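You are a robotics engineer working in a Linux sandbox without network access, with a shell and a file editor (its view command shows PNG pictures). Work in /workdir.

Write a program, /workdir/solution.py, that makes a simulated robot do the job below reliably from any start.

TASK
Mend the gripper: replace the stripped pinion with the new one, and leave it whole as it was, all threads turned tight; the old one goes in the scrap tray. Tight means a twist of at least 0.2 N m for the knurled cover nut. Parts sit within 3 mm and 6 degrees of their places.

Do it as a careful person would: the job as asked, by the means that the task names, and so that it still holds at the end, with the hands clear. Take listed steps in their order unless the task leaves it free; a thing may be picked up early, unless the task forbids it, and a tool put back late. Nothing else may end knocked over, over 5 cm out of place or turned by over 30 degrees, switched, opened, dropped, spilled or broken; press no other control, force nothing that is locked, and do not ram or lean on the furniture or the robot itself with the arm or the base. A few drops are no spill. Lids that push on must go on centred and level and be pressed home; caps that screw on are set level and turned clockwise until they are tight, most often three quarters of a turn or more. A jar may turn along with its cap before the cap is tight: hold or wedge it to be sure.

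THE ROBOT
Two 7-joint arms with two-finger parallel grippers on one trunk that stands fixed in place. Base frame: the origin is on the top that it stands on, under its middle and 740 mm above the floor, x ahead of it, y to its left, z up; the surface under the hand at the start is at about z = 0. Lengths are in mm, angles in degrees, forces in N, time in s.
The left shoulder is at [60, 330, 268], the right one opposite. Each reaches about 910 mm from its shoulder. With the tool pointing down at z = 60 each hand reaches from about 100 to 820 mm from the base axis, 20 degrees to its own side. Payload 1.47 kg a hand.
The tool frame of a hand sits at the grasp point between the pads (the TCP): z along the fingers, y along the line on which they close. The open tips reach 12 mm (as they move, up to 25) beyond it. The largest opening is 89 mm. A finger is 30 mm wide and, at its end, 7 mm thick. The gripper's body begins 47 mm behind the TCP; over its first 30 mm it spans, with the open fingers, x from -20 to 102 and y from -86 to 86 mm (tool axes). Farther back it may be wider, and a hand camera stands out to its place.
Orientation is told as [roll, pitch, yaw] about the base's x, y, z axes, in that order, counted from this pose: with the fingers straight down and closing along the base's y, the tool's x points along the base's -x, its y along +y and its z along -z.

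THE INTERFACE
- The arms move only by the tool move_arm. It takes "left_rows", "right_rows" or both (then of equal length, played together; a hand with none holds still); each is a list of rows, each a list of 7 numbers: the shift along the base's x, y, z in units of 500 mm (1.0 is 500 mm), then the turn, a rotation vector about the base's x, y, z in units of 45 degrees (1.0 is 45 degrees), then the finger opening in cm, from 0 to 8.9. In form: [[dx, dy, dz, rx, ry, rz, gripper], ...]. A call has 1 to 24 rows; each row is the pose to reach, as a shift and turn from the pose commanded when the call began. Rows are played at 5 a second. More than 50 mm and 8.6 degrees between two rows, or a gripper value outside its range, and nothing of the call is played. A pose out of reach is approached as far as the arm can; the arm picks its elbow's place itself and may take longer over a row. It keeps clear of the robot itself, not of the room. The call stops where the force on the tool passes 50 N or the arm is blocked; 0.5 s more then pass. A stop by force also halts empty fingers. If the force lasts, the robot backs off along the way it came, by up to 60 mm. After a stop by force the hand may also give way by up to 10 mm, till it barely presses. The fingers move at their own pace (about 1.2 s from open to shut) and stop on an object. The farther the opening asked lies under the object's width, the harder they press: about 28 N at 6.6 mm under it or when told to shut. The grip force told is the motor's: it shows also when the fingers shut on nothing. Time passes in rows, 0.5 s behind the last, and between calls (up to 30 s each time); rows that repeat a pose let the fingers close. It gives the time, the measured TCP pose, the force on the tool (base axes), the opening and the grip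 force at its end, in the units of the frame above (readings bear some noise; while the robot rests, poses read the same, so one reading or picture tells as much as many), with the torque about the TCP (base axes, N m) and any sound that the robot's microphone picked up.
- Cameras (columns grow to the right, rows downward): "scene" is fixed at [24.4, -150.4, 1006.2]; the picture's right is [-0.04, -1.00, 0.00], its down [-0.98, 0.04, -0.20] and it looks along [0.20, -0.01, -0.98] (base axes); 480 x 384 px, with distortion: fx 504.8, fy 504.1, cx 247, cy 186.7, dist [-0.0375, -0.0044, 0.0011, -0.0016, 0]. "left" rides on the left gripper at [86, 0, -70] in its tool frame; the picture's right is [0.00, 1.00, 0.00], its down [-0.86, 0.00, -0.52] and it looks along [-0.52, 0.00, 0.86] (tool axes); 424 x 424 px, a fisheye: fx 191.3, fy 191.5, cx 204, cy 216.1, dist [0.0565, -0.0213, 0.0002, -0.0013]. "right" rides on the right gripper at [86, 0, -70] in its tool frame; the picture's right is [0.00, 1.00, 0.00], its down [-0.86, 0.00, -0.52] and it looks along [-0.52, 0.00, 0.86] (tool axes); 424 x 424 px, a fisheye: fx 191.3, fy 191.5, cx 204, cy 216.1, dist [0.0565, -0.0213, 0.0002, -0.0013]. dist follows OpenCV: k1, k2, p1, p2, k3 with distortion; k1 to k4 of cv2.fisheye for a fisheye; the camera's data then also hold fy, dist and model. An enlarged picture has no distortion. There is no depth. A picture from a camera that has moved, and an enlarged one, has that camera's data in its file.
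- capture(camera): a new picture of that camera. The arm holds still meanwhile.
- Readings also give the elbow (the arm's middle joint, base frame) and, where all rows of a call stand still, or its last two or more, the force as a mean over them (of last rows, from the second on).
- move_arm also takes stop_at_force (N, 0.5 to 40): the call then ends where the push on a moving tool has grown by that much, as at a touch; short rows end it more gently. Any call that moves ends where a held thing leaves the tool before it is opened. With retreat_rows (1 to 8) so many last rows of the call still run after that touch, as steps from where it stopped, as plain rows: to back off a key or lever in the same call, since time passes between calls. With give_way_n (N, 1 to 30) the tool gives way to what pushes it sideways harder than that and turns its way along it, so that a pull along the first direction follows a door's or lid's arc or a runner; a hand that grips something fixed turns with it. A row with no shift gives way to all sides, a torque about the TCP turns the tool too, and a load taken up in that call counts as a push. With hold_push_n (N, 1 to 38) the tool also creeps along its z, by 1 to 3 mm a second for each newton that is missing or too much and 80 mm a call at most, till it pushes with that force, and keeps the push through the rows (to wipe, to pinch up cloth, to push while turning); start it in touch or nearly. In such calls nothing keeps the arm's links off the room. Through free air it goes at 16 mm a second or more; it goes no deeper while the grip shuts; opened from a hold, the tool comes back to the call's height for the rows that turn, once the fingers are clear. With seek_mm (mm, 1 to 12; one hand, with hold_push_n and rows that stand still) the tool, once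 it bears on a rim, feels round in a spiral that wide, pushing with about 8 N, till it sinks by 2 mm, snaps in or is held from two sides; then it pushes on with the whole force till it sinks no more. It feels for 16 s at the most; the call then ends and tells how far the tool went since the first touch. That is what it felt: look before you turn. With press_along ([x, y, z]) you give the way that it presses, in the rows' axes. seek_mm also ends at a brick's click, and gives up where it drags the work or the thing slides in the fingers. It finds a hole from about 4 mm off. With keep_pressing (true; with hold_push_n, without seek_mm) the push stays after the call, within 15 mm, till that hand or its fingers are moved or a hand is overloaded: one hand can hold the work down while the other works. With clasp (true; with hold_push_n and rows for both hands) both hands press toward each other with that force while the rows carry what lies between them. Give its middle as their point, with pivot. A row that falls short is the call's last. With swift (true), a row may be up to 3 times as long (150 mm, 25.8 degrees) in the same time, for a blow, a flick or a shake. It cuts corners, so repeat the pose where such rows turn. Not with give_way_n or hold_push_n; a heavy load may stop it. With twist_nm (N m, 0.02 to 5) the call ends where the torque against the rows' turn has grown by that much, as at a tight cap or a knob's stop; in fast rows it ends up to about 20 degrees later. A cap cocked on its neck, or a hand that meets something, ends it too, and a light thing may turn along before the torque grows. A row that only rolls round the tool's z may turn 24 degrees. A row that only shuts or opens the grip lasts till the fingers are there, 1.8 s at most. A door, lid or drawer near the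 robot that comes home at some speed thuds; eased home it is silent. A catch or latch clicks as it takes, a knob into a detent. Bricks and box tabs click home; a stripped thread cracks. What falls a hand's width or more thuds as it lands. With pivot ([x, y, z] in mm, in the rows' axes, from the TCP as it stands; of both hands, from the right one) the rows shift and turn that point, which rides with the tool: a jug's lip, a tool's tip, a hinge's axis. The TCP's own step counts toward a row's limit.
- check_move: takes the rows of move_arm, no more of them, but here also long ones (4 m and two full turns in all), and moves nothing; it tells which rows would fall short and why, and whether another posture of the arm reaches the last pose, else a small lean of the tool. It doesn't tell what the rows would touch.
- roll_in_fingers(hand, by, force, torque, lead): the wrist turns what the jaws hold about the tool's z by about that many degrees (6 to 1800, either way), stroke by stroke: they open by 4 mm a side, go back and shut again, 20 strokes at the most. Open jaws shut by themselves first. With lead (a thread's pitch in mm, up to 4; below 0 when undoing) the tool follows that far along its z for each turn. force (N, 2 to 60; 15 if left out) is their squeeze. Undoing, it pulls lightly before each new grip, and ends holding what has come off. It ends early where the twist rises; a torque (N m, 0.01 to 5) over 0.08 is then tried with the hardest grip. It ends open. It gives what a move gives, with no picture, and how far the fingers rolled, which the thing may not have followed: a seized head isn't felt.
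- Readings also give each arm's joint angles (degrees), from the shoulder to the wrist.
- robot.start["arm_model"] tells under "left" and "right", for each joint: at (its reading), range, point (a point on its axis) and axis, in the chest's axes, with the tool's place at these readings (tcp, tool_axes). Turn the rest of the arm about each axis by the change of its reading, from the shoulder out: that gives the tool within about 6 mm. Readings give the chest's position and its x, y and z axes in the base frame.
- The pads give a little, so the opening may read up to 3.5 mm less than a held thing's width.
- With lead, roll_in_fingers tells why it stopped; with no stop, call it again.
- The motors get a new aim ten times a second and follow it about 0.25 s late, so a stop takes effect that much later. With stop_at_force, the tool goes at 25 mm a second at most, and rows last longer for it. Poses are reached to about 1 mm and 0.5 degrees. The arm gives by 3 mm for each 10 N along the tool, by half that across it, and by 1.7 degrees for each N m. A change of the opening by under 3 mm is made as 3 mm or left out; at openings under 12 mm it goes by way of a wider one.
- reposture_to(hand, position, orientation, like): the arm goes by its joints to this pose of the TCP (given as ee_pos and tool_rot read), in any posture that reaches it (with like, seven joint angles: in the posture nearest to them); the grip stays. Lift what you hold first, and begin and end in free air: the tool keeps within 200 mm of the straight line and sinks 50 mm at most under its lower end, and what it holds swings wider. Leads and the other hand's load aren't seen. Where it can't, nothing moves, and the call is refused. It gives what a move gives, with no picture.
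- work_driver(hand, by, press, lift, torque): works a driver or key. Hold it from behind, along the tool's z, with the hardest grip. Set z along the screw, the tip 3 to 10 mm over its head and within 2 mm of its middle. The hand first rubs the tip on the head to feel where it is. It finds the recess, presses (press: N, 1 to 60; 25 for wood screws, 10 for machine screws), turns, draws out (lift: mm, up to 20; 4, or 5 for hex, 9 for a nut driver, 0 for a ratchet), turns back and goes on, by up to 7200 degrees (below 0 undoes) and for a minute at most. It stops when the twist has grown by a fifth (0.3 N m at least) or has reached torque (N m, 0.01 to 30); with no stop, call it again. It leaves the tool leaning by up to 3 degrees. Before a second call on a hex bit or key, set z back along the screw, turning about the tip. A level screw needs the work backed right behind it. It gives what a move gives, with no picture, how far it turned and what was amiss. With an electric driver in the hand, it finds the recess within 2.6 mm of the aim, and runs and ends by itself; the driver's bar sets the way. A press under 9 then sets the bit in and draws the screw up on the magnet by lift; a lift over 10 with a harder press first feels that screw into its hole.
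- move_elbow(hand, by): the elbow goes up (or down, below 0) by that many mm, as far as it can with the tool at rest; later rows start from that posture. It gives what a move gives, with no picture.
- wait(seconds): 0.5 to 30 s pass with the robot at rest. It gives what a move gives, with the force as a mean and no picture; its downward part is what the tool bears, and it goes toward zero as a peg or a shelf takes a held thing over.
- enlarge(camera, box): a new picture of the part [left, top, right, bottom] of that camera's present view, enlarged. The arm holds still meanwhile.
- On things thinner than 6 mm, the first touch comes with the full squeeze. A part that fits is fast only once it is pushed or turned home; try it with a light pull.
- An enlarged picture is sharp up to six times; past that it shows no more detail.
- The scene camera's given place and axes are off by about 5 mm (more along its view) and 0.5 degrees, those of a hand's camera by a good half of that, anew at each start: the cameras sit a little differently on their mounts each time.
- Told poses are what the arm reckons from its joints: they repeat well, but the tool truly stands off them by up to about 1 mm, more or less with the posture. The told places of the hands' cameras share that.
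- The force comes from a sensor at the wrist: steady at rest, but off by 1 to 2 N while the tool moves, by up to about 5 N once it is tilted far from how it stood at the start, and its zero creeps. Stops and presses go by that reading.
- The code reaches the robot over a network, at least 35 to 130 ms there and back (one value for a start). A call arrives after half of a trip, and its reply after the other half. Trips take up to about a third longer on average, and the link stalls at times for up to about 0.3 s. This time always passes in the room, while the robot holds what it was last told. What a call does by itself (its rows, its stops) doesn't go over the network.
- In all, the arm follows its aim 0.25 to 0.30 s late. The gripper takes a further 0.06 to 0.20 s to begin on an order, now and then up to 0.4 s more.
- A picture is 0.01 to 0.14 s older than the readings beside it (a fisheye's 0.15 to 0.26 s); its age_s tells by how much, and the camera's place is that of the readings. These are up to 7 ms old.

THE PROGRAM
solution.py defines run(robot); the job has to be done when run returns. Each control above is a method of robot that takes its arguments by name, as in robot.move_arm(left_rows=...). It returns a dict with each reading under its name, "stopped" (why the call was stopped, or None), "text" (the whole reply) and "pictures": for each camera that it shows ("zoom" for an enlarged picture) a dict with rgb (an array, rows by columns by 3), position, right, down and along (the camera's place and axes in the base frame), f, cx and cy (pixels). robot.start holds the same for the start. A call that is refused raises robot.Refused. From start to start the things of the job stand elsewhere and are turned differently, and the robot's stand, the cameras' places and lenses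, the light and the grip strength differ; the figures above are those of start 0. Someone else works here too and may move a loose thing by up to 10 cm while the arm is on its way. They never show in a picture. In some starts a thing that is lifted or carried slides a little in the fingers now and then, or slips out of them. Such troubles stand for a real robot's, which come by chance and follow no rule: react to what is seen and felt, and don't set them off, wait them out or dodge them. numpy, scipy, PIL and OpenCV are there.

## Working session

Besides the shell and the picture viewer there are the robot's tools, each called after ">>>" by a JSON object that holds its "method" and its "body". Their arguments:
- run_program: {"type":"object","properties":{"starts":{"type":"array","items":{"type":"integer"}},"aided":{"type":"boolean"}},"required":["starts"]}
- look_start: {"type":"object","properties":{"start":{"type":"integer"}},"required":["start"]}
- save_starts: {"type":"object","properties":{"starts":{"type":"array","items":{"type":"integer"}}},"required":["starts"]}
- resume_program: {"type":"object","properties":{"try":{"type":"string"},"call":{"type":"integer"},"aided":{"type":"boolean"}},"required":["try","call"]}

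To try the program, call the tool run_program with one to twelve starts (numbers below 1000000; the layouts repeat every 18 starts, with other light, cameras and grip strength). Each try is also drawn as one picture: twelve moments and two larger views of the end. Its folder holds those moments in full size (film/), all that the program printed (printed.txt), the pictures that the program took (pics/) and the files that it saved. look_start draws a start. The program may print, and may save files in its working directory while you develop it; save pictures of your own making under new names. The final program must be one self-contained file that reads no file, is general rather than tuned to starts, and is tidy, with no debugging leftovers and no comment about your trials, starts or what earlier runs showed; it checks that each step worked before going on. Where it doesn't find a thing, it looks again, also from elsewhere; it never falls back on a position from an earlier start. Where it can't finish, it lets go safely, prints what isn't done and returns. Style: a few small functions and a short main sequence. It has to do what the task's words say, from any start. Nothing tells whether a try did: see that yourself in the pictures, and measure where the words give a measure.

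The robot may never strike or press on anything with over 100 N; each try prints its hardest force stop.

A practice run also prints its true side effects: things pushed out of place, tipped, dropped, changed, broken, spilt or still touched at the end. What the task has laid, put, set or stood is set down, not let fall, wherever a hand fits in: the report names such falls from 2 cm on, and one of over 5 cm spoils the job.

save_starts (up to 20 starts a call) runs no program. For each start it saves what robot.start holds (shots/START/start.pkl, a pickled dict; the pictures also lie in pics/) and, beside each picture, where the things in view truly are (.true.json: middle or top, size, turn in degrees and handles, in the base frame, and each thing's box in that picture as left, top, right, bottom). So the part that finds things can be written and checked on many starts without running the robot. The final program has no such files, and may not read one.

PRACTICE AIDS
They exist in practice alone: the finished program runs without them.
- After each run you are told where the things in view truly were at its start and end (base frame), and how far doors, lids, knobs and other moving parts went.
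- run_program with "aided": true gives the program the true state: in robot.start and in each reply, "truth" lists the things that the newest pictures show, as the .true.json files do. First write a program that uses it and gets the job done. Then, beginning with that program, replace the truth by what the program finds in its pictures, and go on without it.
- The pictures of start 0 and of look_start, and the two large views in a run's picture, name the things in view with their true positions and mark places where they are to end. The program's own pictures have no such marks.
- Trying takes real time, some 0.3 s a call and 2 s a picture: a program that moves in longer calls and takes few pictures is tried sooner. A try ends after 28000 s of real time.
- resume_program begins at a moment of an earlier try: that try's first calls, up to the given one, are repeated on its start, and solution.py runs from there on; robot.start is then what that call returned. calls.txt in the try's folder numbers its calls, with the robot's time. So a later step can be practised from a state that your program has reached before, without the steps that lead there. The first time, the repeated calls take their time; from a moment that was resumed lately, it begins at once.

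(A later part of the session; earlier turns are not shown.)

```bash
cd /workdir/dev/exp; for f in twist3.py weak1.py weak2.py; do echo "=== $f"; cat $f; done; cat lib.py | head -40; cd /workdir/runs; for r in 017 018 019 020 021 022 026 028 029 031; do for d in ${r}_*; do echo "--- $d"; head -c 900 $d/printed.txt; done; done
```

```text
=== twist3.py
import numpy as np
def run(robot):
    st = dict(w=3.6)
    def show(tag, d):
        extra = [l[:260] for l in d['text'].split('\n') if l and not l.startswith(('t:', 'left_', 'right_', 'chest')) and 'allow a turn' not in l]
        print(tag, 't', d['t'], d['left_ee_pos'], 'yaw', d['left_tool_rot'][2], 'w', d['left_width'], 'g', d['left_grasp_force'], 'F', d['left_contact_force'], 'T', d['left_wrist_torque'], *extra)
        return d
    def grip(w):
        st['w'] = w
        return robot.move_arm(left_rows=[[0, 0, 0, 0, 0, 0, w]])
    def roll(angle, pace, **kw):
        n = int(np.ceil(abs(angle) / pace))
        return show(f'roll {angle} pace {pace} {kw}', robot.move_arm(left_rows=[[0, 0, 0, 0, 0, angle * (k + 1) / n / 45, st['w']] for k in range(n)], **kw))
    def truth():
        d = robot.enlarge(camera='left', box=[150, 150, 260, 260])
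        tr = d['truth']
        things = tr if isinstance(tr, list) else [t for v in tr.values() for t in (v['things'] if isinstance(v, dict) else v)]
        print('   TRUTH', [{k: v for k, v in t.items() if k not in ('box', 'size', 'name')} for t in things if 'nut' in t['name'] and t['centre'][0] < 250][:1])
    def regrip(w=1.8):
        grip(3.6); show('open', robot.wait(seconds=0.5)); show('shut', grip(w))
    truth()
    home = robot.start['left_tool_rot'][2]
    def fresh(off=0):
        grip(3.6); d = robot.wait(seconds=0.5)
        back = (home + off - d['left_tool_rot'][2] + 180) % 360 - 180
        n = int(abs(back) / 23) + 1
        robot.move_arm(left_rows=[[0, 0, 0, 0, 0, back * (k + 1) / n / 45, 3.6] for k in range(n)])
        show('shut', grip(0))
    fresh(); roll(20, 5); truth()
    for nm, pace, ang in ((0.07, 2, 46), (0.1, 2, 30), (0.13, 2, 30), (0.16, 2, 30), (0.2, 2, 40), (0.24, 4, 48), (0.24, 8, 48), (0.28, 8, 48), (0.28, 16, 96), (0.34, 16, 96), (0.34, 23.5, 141), (0.45, 23.5, 141)):
        fresh(); roll(-ang, pace, twist_nm=nm); truth()
    for nm in (0.1, 0.15, 0.2, 0.25, 0.3):
        fresh(-30); roll(6, 2, twist_nm=nm); truth()
=== weak1.py
import numpy as np
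class R:
    def __init__(s, robot, o=0.0):
        s.r, s.d, s.o = robot, robot.start, o
    def show(s, tag):
        d = s.d
        extra = [l[:300] for l in d['text'].split('\n') if l and not l.startswith(('t:', 'left_', 'right_', 'chest', 'hardest', 'stops so')) and 'allow a turn' not in l]
        print(tag, 't', d['t'], d['left_ee_pos'], 'rot', d['left_tool_rot'], 'w', d['left_width'], 'g', d['left_grasp_force'], 'F', d['left_contact_force'], 'T', d['left_wrist_torque'], *extra)
    def truth(s, word='new pinion', near=None):
        d = s.r.enlarge(camera='left', box=[150, 150, 260, 260])
        tr = d['truth']
        things = tr if isinstance(tr, list) else [t for v in tr.values() for t in (v['things'] if isinstance(v, dict) else v)]
        things = [t for t in things if word in t['name']]
        if near is not None: things.sort(key=lambda t: np.hypot(*(np.array(t['centre'][:2]) - near[:2])))
        print('      TRUTH', [{k: v for k, v in t.items() if k not in ('box', 'size', 'name')} for t in things][:1 if near is not None else 2])
        return things[0] if things else None
    @property
    def p(s): return np.array(s.d['left_ee_pos'])
    @property
    def yaw(s): return s.d['left_tool_rot'][2]
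    def move(s, rows, **kw):
        s.d = s.r.move_arm(left_rows=[[*map(float, r), s.o / 10] for r in rows], **kw); return s.d
    def wait(s, t=0.5): s.d = s.r.wait(seconds=t)
    def goto(s, p, yaw=None, step=20, turn=7, **kw):
        dp = np.array(p, float) - s.p; dy = 0 if yaw is None else (yaw - s.yaw + 180) % 360 - 180
        n = min(24, int(max(np.linalg.norm(dp) / step, abs(dy) / turn)) + 1)
        s.move([[*(dp * k / n / 500), 0, 0, dy * k / n / 45] for k in range(1, n + 1)], **kw)
        if s.d['stopped']: s.wait()
    def roll(s, a, pace, **kw):
        n = int(np.ceil(abs(a) / pace)); s.move([[0, 0, 0, 0, 0, a * k / n / 45] for k in range(1, n + 1)], **kw)
    def grip(s, o): s.o = o; s.move([[0] * 6])
def run(robot):
    r = R(robot, 36); home = r.p; yaw0 = r.yaw
    nut = np.array([258., -80])
    def fresh(off=0, dz=0, shift=(0, 0)):
        r.grip(36); r.wait()
        r.roll((yaw0 + off - r.yaw) % 360 + 0.01 if (yaw0 + off - r.yaw) % 360 < 300 else 0.01, 23); r.goto(home + [*shift, dz]); r.grip(0); r.show('   shut')
    r.truth('nut', nut)
    fresh(); r.roll(-90, 12, twist_nm=0.4); r.show('pace 12'); r.truth('nut', nut)
    fresh(); r.roll(-90, 12, twist_nm=0.4); r.show('pace 12 again'); r.truth('nut', nut)
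    fresh(); r.roll(-180, 23.5); r.show('pace 23'); r.truth('nut', nut)
    fresh(); r.roll(-96, 4); r.show('pace 4'); r.truth('nut', nut)
    fresh(); r.roll(-48, 2); r.show('pace 2'); r.truth('nut', nut)
    fresh(dz=-3); r.roll(-90, 12); r.show('deep'); r.truth('nut', nut)
    fresh(dz=4); r.roll(-90, 12); r.show('shallow'); r.truth('nut', nut)
    fresh(); r.d = robot.roll_in_fingers(hand='left', by=90, force=60, torque=0.4); r.show('rif'); r.truth('nut', nut)
    fresh(shift=(3, 0)); r.roll(-180, 12); r.show('shift 3'); r.truth('nut', nut)
    fresh(shift=(6, 0)); r.roll(-180, 12); r.show('shift 6'); r.truth('nut', nut)
    for nm in (0.1, 0.14, 0.18, 0.2, 0.22, 0.24):
        fresh(-60); r.wait(); t0 = r.d['left_wrist_torque'][2]; r.roll(10, 1, twist_nm=nm); r.show(f'undo {nm} from {t0}'); r.truth('nut', nut)
=== weak2.py
import numpy as np
class R:
    def __init__(s, robot, o=0.0):
        s.r, s.d, s.o = robot, robot.start, o
    def show(s, tag):
        d = s.d
        extra = [l[:300] for l in d['text'].split('\n') if l and not l.startswith(('t:', 'left_', 'right_', 'chest', 'hardest', 'stops so')) and 'allow a turn' not in l]
        print(tag, 't', d['t'], d['left_ee_pos'], 'rot', d['left_tool_rot'], 'w', d['left_width'], 'g', d['left_grasp_force'], 'F', d['left_contact_force'], 'T', d['left_wrist_torque'], *extra)
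    def truth(s, word='new pinion', near=None):
        d = s.r.enlarge(camera='left', box=[150, 150, 260, 260])
        tr = d['truth']
        things = tr if isinstance(tr, list) else [t for v in tr.values() for t in (v['things'] if isinstance(v, dict) else v)]
        things = [t for t in things if word in t['name']]
        if near is not None: things.sort(key=lambda t: np.hypot(*(np.array(t['centre'][:2]) - near[:2])))
        print('      TRUTH', [{k: v for k, v in t.items() if k not in ('box', 'size', 'name')} for t in things][:1 if near is not None else 2])
        return things[0] if things else None
    @property
    def p(s): return np.array(s.d['left_ee_pos'])
    @property
    def yaw(s): return s.d['left_tool_rot'][2]
    def move(s, rows, **kw):
        s.d = s.r.move_arm(left_rows=[[*map(float, r), s.o / 10] for r in rows], **kw); return s.d
    def wait(s, t=0.5): s.d = s.r.wait(seconds=t)
    def goto(s, p, yaw=None, step=20, turn=7, **kw):
        dp = np.array(p, float) - s.p; dy = 0 if yaw is None else (yaw - s.yaw + 180) % 360 - 180
        n = min(24, int(max(np.linalg.norm(dp) / step, abs(dy) / turn)) + 1)
        s.move([[*(dp * k / n / 500), 0, 0, dy * k / n / 45] for k in range(1, n + 1)], **kw)
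        if s.d['stopped']: s.wait()
    def roll(s, a, pace, **kw):
        n = int(np.ceil(abs(a) / pace)); s.move([[0, 0, 0, 0, 0, a * k / n / 45] for k in range(1, n + 1)], **kw)
    def grip(s, o): s.o = o; s.move([[0] * 6])
def run(robot):
    r = R(robot, 36); home = r.p; yaw0 = r.yaw
    nut = np.array([258., -80])
    def yaw():
        d = robot.enlarge(camera='left', box=[150, 150, 260, 260]); tr = d['truth']
        things = tr if isinstance(tr, list) else [t for v in tr.values() for t in (v['things'] if isinstance(v, dict) else v)]
        return min((t for t in things if 'nut' in t['name']), key=lambda t: np.hypot(*(np.array(t['centre'][:2]) - nut)))['yaw']
    for k in range(3):
        r.wait(); print('idle', r.d['left_wrist_torque'][2])
    print(r.d['text'])
    r.grip(0)
    for k in range(3):
        r.wait(); print('shut', r.d['left_wrist_torque'][2])
    for k in range(30):
        r.move([[0, 0, 0, 0, 0, -2 / 45]]); a = r.d['left_wrist_torque'][2]; r.wait(); b = r.d['left_wrist_torque'][2]
        print(round(r.yaw - yaw0, 1), 'Tz', a, b, 'w', r.d['left_width'], 'nut', yaw() if k % 2 else '')
import numpy as np
class R:
    def __init__(s, robot, o=0.0):
        s.r, s.d, s.o = robot, robot.start, o
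    def show(s, tag):
        d = s.d
        extra = [l[:300] for l in d['text'].split('\n') if l and not l.startswith(('t:', 'left_', 'right_', 'chest', 'hardest', 'stops so')) and 'allow a turn' not in l]
        print(tag, 't', d['t'], d['left_ee_pos'], 'rot', d['left_tool_rot'], 'w', d['left_width'], 'g', d['left_grasp_force'], 'F', d['left_contact_force'], 'T', d['left_wrist_torque'], *extra)
    def truth(s, word='new pinion', near=None):
        d = s.r.enlarge(camera='left', box=[150, 150, 260, 260])
        tr = d['truth']
        things = tr if isinstance(tr, list) else [t for v in tr.values() for t in (v['things'] if isinstance(v, dict) else v)]
        things = [t for t in things if word in t['name']]
        if near is not None: things.sort(key=lambda t: np.hypot(*(np.array(t['centre'][:2]) - near[:2])))
        print('      TRUTH', [{k: v for k, v in t.items() if k not in ('box', 'size', 'name')} for t in things][:1 if near is not None else 2])
        return things[0] if things else None
    @property
    def p(s): return np.array(s.d['left_ee_pos'])
    @property
    def yaw(s): return s.d['left_tool_rot'][2]
    def move(s, rows, **kw):
        s.d = s.r.move_arm(left_rows=[[*map(float, r), s.o / 10] for r in rows], **kw); return s.d
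    def wait(s, t=0.5): s.d = s.r.wait(seconds=t)
    def goto(s, p, yaw=None, step=20, turn=7, **kw):
        dp = np.array(p, float) - s.p; dy = 0 if yaw is None else (yaw - s.yaw + 180) % 360 - 180
        n = min(24, int(max(np.linalg.norm(dp) / step, abs(dy) / turn)) + 1)
        s.move([[*(dp * k / n / 500), 0, 0, dy * k / n / 45] for k in range(1, n + 1)], **kw)
        if s.d['stopped']: s.wait()
    def roll(s, a, pace, **kw):
        n = int(np.ceil(abs(a) / pace)); s.move([[0, 0, 0, 0, 0, a * k / n / 45] for k in range(1, n + 1)], **kw)
    def grip(s, o): s.o = o; s.move([[0] * 6])
--- 017_start2
   TRUTH [{'centre': [306.0, -81.0, 105.0], 'yaw': 67.0, 'tilt': 0, 'foot_top_z': [92.0, 118.0]}]
goto [0, 0, 0] 0 t 327.7 [305.2, -80.7, 129.0] rot [0.3, -0.2, 104.5] w 15.9 F [0.0, 0.2, 0.4] T [-0.03, -0.01, 0.01]
   TRUTH [{'centre': [306.0, -81.0, 105.0], 'yaw': 67.0, 'tilt': 0, 'foot_top_z': [92.0, 118.0]}]
seek t 331.0 [305.1, -80.3, 113.2] rot [0.2, 0.0, 104.4] w 15.7 F [0.1, 0.2, 0.8] T [-0.02, 0.01, 0.0] the left tool went since the first touch: [-0.5, 0.9, -10.7] stopped in row 2 (left hand): it sank and bears again, or is held from two sides; the commanded pose is now the measured one
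   TRUTH [{'centre': [305.0, -80.0, 89.0], 'yaw': 69.0, 'tilt': 5, 'foot_top_z': [74.0, 104.0]}]
turn t 336.2 [305.2, -79.9, 110.9] rot [0.3, 0.1, 81.5] w 15.7 F [-0.2, 1.5, 3.2] T [-0.04, 0.0, 0.02]
   TRUTH [{'centre': [305.0, -80.0, 87.0], 'yaw': 46.0, 'tilt': 4, 'foot_top_z': [72.0, 102.0]}]
--- 018_start2
goto [0, 0, 0] 0 push 8 t 325.7 [305.2, -80.6, 129.0] rot [0.3, -0.2, 104.5] w 15.9 g 21.1 F [-0.2, 0.1, 0.3] T [-0.01, -0.04, 0.01]
      TRUTH [{'centre': [306.0, -81.0, 105.0], 'yaw': 67.0, 'tilt': 0, 'foot_top_z': [92.0, 118.0]}]
   seek t 329.4 [305.2, -80.3, 113.1] rot [0.2, 0.0, 104.5] w 15.7 g 20.8 F [-0.1, -0.2, 0.8] T [-0.06, 0.0, 0.0] the left tool went since the first touch: [-0.7, 1.2, -10.5] stopped in row 2 (left hand): it sank and bears again, or is held from two sides; the commanded pose is now the measured one
      TRUTH [{'centre': [305.0, -80.0, 89.0], 'yaw': 69.0, 'tilt': 5, 'foot_top_z': [74.0, 104.0]}]
      TRUTH [{'centre': [305.0, -80.0, 89.0], 'yaw': 69.0, 'tilt': 4, 'foot_top_z': [74.0, 104.0]}]
   regrip t 333.9 [304.4, -79.3, 107.2] rot [0.2, 0.0, 104.5] w 15.7 g 20.9 F [1.2, 0.7, 0.2] T [0.01, -0.07, 0.01]
goto [1, -1, 0] 0 push 8 t 336.9 [306.0, -82.6, 13--- 019_start2
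      TRUTH [{'centre': [258.0, -80.0, 93.0], 'yaw': -90.0, 'tilt': 0, 'foot_top_z': [86.0, 101.0]}]
   shut t 52.3 [256.9, -80.3, 116.0] rot [-0.2, 0.4, 177.8] w 26.1 g 20.8 F [0.1, 1.3, 0.5] T [0.07, 0.03, 0.01]
pace 12 t 55.3 [257.7, -80.5, 116.0] rot [-0.3, 0.3, 87.8] w 25.5 g 21.3 F [2.7, 1.1, 0.1] T [-0.04, -0.07, 0.1]
      TRUTH [{'centre': [258.0, -80.0, 93.0], 'yaw': -108.0, 'tilt': 0, 'foot_top_z': [86.0, 101.0]}]
   shut t 61.2 [256.3, -80.4, 115.5] rot [-0.4, 0.2, 177.7] w 25.5 g 21.2 F [0.3, 0.4, 0.2] T [0.03, 0.0, 0.03]
pace 12 again t 63.4 [257.8, -80.8, 115.4] rot [-0.1, 0.0, 87.9] w 25.5 g 21.0 F [2.4, 0.0, 0.3] T [0.06, -0.14, 0.12]
      TRUTH [{'centre': [258.0, -80.0, 93.0], 'yaw': -109.0, 'tilt': 0, 'foot_top_z': [86.0, 101.0]}]
   shut t 69.1 [257.1, -79.9, 116.3] rot [-0.2, -0.1, 177.8] w 25.5 g 20.8 F [-0.1, 1.5, 0.4] T [0.02, -0.03, 0.06]
pace 23 t 71.3 [256.2,--- 020_start2
idle 0.0
idle 0.0
idle 0.0
t: 50.8
left_ee_pos: [256.9, -80.6, 116.0]
left_tool_rot: [-0.1, 0.4, 177.8]
left_contact_force: [0.1, 0.0, 0.1]
left_mean force: [0.07, 0.01, 0.08]
left_wrist_torque: [0.02, 0.02, 0.0]
left_width: 36.0
left_grasp_force: 0.0
left_joint angles: [57.0, 6.3, 7.6, 129.4, -1.7, 44.2, 63.6]
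left_elbow: [100.0, 255.9, 554.1]
right_ee_pos: [340.1, -430.1, 499.6]
right_tool_rot: [-0.2, 0.0, 89.9]
right_contact_force: [0.0, 0.2, 0.2]
right_mean force: [-0.12, 0.18, 0.12]
right_wrist_torque: [-0.03, 0.0, 0.0]
right_width: 88.7
right_grasp_force: 0.0
right_joint angles: [52.5, -38.5, -35.6, 92.8, -24.3, 117.6, 101.5]
right_elbow: [-5.9, -467.1, 524.0]
chest position: [-0.0, 0.1, 268.1]
chest axes: [[1.0, 0.0, 0.0], [0.0, 1.0, 0.0], [0.0, 0.0, 1.0]]
shut 0.0
shut 0.0
shut 0.0
-2.0 Tz 0.07 0.03 w 26.1 nut 
-4.0 Tz 0.08 0.03 w 26.1 nut -94.0
-6.1 Tz 0.09 0.04 w 26.1 nut 
-8.0--- 021_start2
goto [0.7, 0.7] t 121.0 [257.5, -79.3, 127.4] rot [0.1, 0.2, -89.4] w 25.5 g 21.4 F [-0.3, 0.3, -0.2] T [-0.03, -0.06, 0.0]
      TRUTH [{'centre': [257.0, -79.0, 104.0], 'yaw': -82.0, 'tilt': 0, 'foot_top_z': [97.0, 112.0]}]
   touch 0.8 t 123.8 [258.0, -79.3, 122.5] rot [-0.1, 0.0, -89.4] w 25.5 g 21.4 F [-0.2, -0.2, 0.5] T [-0.01, -0.15, -0.03]
      TRUTH [{'centre': [258.0, -80.0, 99.0], 'yaw': -81.0, 'tilt': 0, 'foot_top_z': [92.0, 107.0]}]
      TRUTH [{'centre': [258.0, -80.0, 99.0], 'yaw': -81.0, 'tilt': 0, 'foot_top_z': [92.0, 107.0]}]
   lifted t 130.2 [256.5, -80.5, 139.6] rot [-0.1, 0.0, -89.4] w 25.5 g 20.9 F [0.0, 0.1, -0.1] T [0.01, -0.01, 0.0]
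goto [-1.5, 0] t 131.8 [254.9, -79.0, 127.5] rot [-0.1, 0.1, -89.4] w 25.5 g 21.3 F [0.0, -0.1, -0.3] T [0.02, 0.0, 0.01]
      TRUTH [{'centre': [255.0, -79.0, 105.0], 'yaw': -81.0, 'tilt': 0, 'foot_top_z': [97.0, 113.0]}]
   touc--- 022_start2
goto [0.7, 0.7] t 255.3 [305.1, -79.4, 130.5] rot [0.2, 0.1, 90.1] w 26.1 g 21.4 F [-0.5, 0.3, -0.6] T [-0.03, -0.07, 0.01]
      TRUTH [{'centre': [305.0, -80.0, 107.0], 'yaw': -90.0, 'tilt': 1, 'foot_top_z': [97.0, 118.0]}]
   touch 0.7 t 260.6 [305.7, -79.7, 113.7] rot [0.1, 0.1, 90.1] w 26.1 g 21.4 F [-0.2, 0.1, 0.6] T [0.02, -0.08, 0.01]
      TRUTH [{'centre': [306.0, -81.0, 91.0], 'yaw': -90.0, 'tilt': 0, 'foot_top_z': [81.0, 101.0]}]
      TRUTH [{'centre': [306.0, -80.0, 91.0], 'yaw': -90.0, 'tilt': 0, 'foot_top_z': [81.0, 101.0]}]
   lifted t 267.7 [303.9, -80.2, 144.7] rot [0.0, 0.1, 90.1] w 26.1 g 21.1 F [0.0, -0.1, -0.6] T [0.04, 0.01, 0.0]
goto [-1.5, 0] t 269.3 [302.7, -79.9, 130.2] rot [0.1, 0.1, 90.1] w 26.1 g 20.4 F [-0.1, -0.2, -0.6] T [0.04, -0.01, -0.01]
      TRUTH [{'centre': [303.0, -80.0, 108.0], 'yaw': -90.0, 'tilt': 0, 'foot_top_z': [98.0, 118.0]}]
   touch 12.--- 026_start2
goto [0.8, 0.5] t 121.0 [258.1, -78.8, 127.6] rot [0.1, 0.2, -89.4] w 25.5 g 21.4 F [-0.3, 0.0, -0.4] T [0.0, -0.05, 0.01]
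   touch 0.8 t 123.9 [257.8, -79.4, 122.5] rot [0.1, 0.1, -89.4] w 25.5 g 21.6 F [0.0, 0.0, 0.3] T [-0.03, -0.01, -0.02]
      TRUTH [{'centre': [258.0, -80.0, 99.0], 'yaw': -81.0, 'tilt': 0, 'foot_top_z': [92.0, 107.0]}]
   seek 0.4 t 135.6 [258.1, -79.3, 122.1] rot [0.3, 0.0, -88.2] w 25.5 g 20.7 F [-0.3, 0.4, 1.1] T [-0.02, 0.03, -0.01] the left tool went since the first touch: [0.3, 0.3, -0.6] stopped in row 2 (left hand): it sank and bears again, or is held from two sides; the commanded pose is now the measured one
      TRUTH [{'centre': [258.0, -80.0, 99.0], 'yaw': -77.0, 'tilt': 0, 'foot_top_z': [92.0, 107.0]}]
   turned 150 t 141.3 [258.5, -80.9, 121.9] rot [0.4, 0.4, 121.7] w 25.5 g 21.1 F [1.8, -5.1, -2.0] T [-0.12, -0.01, 0.03]
      TRUTH [{'centre': [25--- 028_start0
start t 539.7 [131.6, -98.9, 78.9] rot [0.0, 0.1, 97.4] w 35.6 g 0.2 F [0.5, 0.8, -0.7] T [-0.13, 0.08, 0.0]
      TRUTH [{'centre': [132.0, -100.0, 8.0], 'yaw': 135.0, 'tilt': 180, 'foot_top_z': [0.0, 15.0]}]
gripped t 544.3 [132.1, -99.7, 29.2] rot [0.0, 0.1, 97.4] w 25.7 g 28.1 F [0.7, 0.7, -0.3] T [-0.1, 0.08, -0.01]
over t 550.3 [257.1, -179.5, 129.8] rot [0.0, 0.1, 97.4] w 0.0 g 22.9 F [0.1, 0.3, -0.8] T [-0.05, 0.02, -0.01]
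      TRUTH [{'centre': [170.0, -113.0, 8.0], 'yaw': 78.0, 'tilt': 0, 'foot_top_z': [0.0, 15.0]}]
touch t 554.6 [257.8, -179.9, 118.7] rot [0.0, 0.1, 97.4] w 0.0 g 22.5 F [0.4, 0.6, -0.3] T [-0.08, 0.06, -0.01]
      TRUTH [{'centre': [170.0, -113.0, 8.0], 'yaw': 78.0, 'tilt': 0, 'foot_top_z': [0.0, 15.0]}]
seek t 572.1 [254.3, -180.0, 118.7] rot [0.0, 0.5, 97.3] w 0.0 g 23.2 F [1.0, -1.6, 4.3] T [-0.09, 0.06, -0.02] the left tool went since the first touch: [---- 029_start0
start t 539.7 [131.6, -98.9, 78.9] rot [0.0, 0.1, 97.4] w 35.6 g 0.2 F [0.5, 0.8, -0.7] T [-0.13, 0.08, 0.0]
      TRUTH [{'centre': [132.0, -100.0, 8.0], 'yaw': 135.0, 'tilt': 180, 'foot_top_z': [0.0, 15.0]}]
gripped t 544.3 [132.1, -99.7, 29.2] rot [0.0, 0.1, 97.4] w 25.7 g 28.1 F [0.7, 0.7, -0.3] T [-0.1, 0.08, -0.01]
over t 554.1 [257.8, -180.2, 130.9] rot [0.0, 0.1, 97.4] w 25.7 g 28.1 F [0.2, 0.6, -1.1] T [-0.1, 0.03, 0.0]
      TRUTH [{'centre': [257.0, -180.0, 109.0], 'yaw': 135.0, 'tilt': 180, 'foot_top_z': [102.0, 117.0]}]
touch t 559.3 [257.9, -179.8, 114.7] rot [0.1, 0.1, 97.4] w 25.7 g 27.4 F [0.5, 0.6, -0.3] T [-0.08, 0.1, -0.01]
      TRUTH [{'centre': [258.0, -180.0, 93.0], 'yaw': 135.0, 'tilt': 180, 'foot_top_z': [86.0, 101.0]}]
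seek t 565.3 [257.8, -178.6, 114.7] rot [-0.1, 1.3, 97.4] w 25.7 g 27.6 F [1.0, 0.0, 0.1] T [-0.07, 0.02, 0.0] the left tool went since the firs--- 031_start14
20 40 -120 None
20 40 -60 None
20 40 0 None
20 40 60 (np.float64(124.0), 'the arm would meet the other arm')
20 40 120 None
20 115 -120 (np.float64(130.0), 'the arm would meet the other arm')
20 115 -60 (np.float64(159.0), 'the arm would meet the other arm')
20 115 0 (np.float64(155.0), 'the arm would meet the other arm')
20 115 60 (np.float64(120.0), 'the arm would meet the other arm')
20 115 120 (np.float64(127.0), 'the arm would meet the other arm')
55 40 -120 None
55 40 -60 None
55 40 0 None
55 40 60 None
55 40 120 None
55 115 -120 (np.float64(152.0), 'the arm would meet the other arm')
55 115 -60 (np.float64(176.0), 'the arm would meet the other arm')
55 115 0 (np.float64(120.0), 'the arm would meet the other arm')
55 115 60 (np.float64(152.0), 'the arm would meet the other arm')
55 115 120 (np.float64(128.0), 'the arm would meet the other arm')
55 200 -120 (np.float64(158.0), 'the 
```

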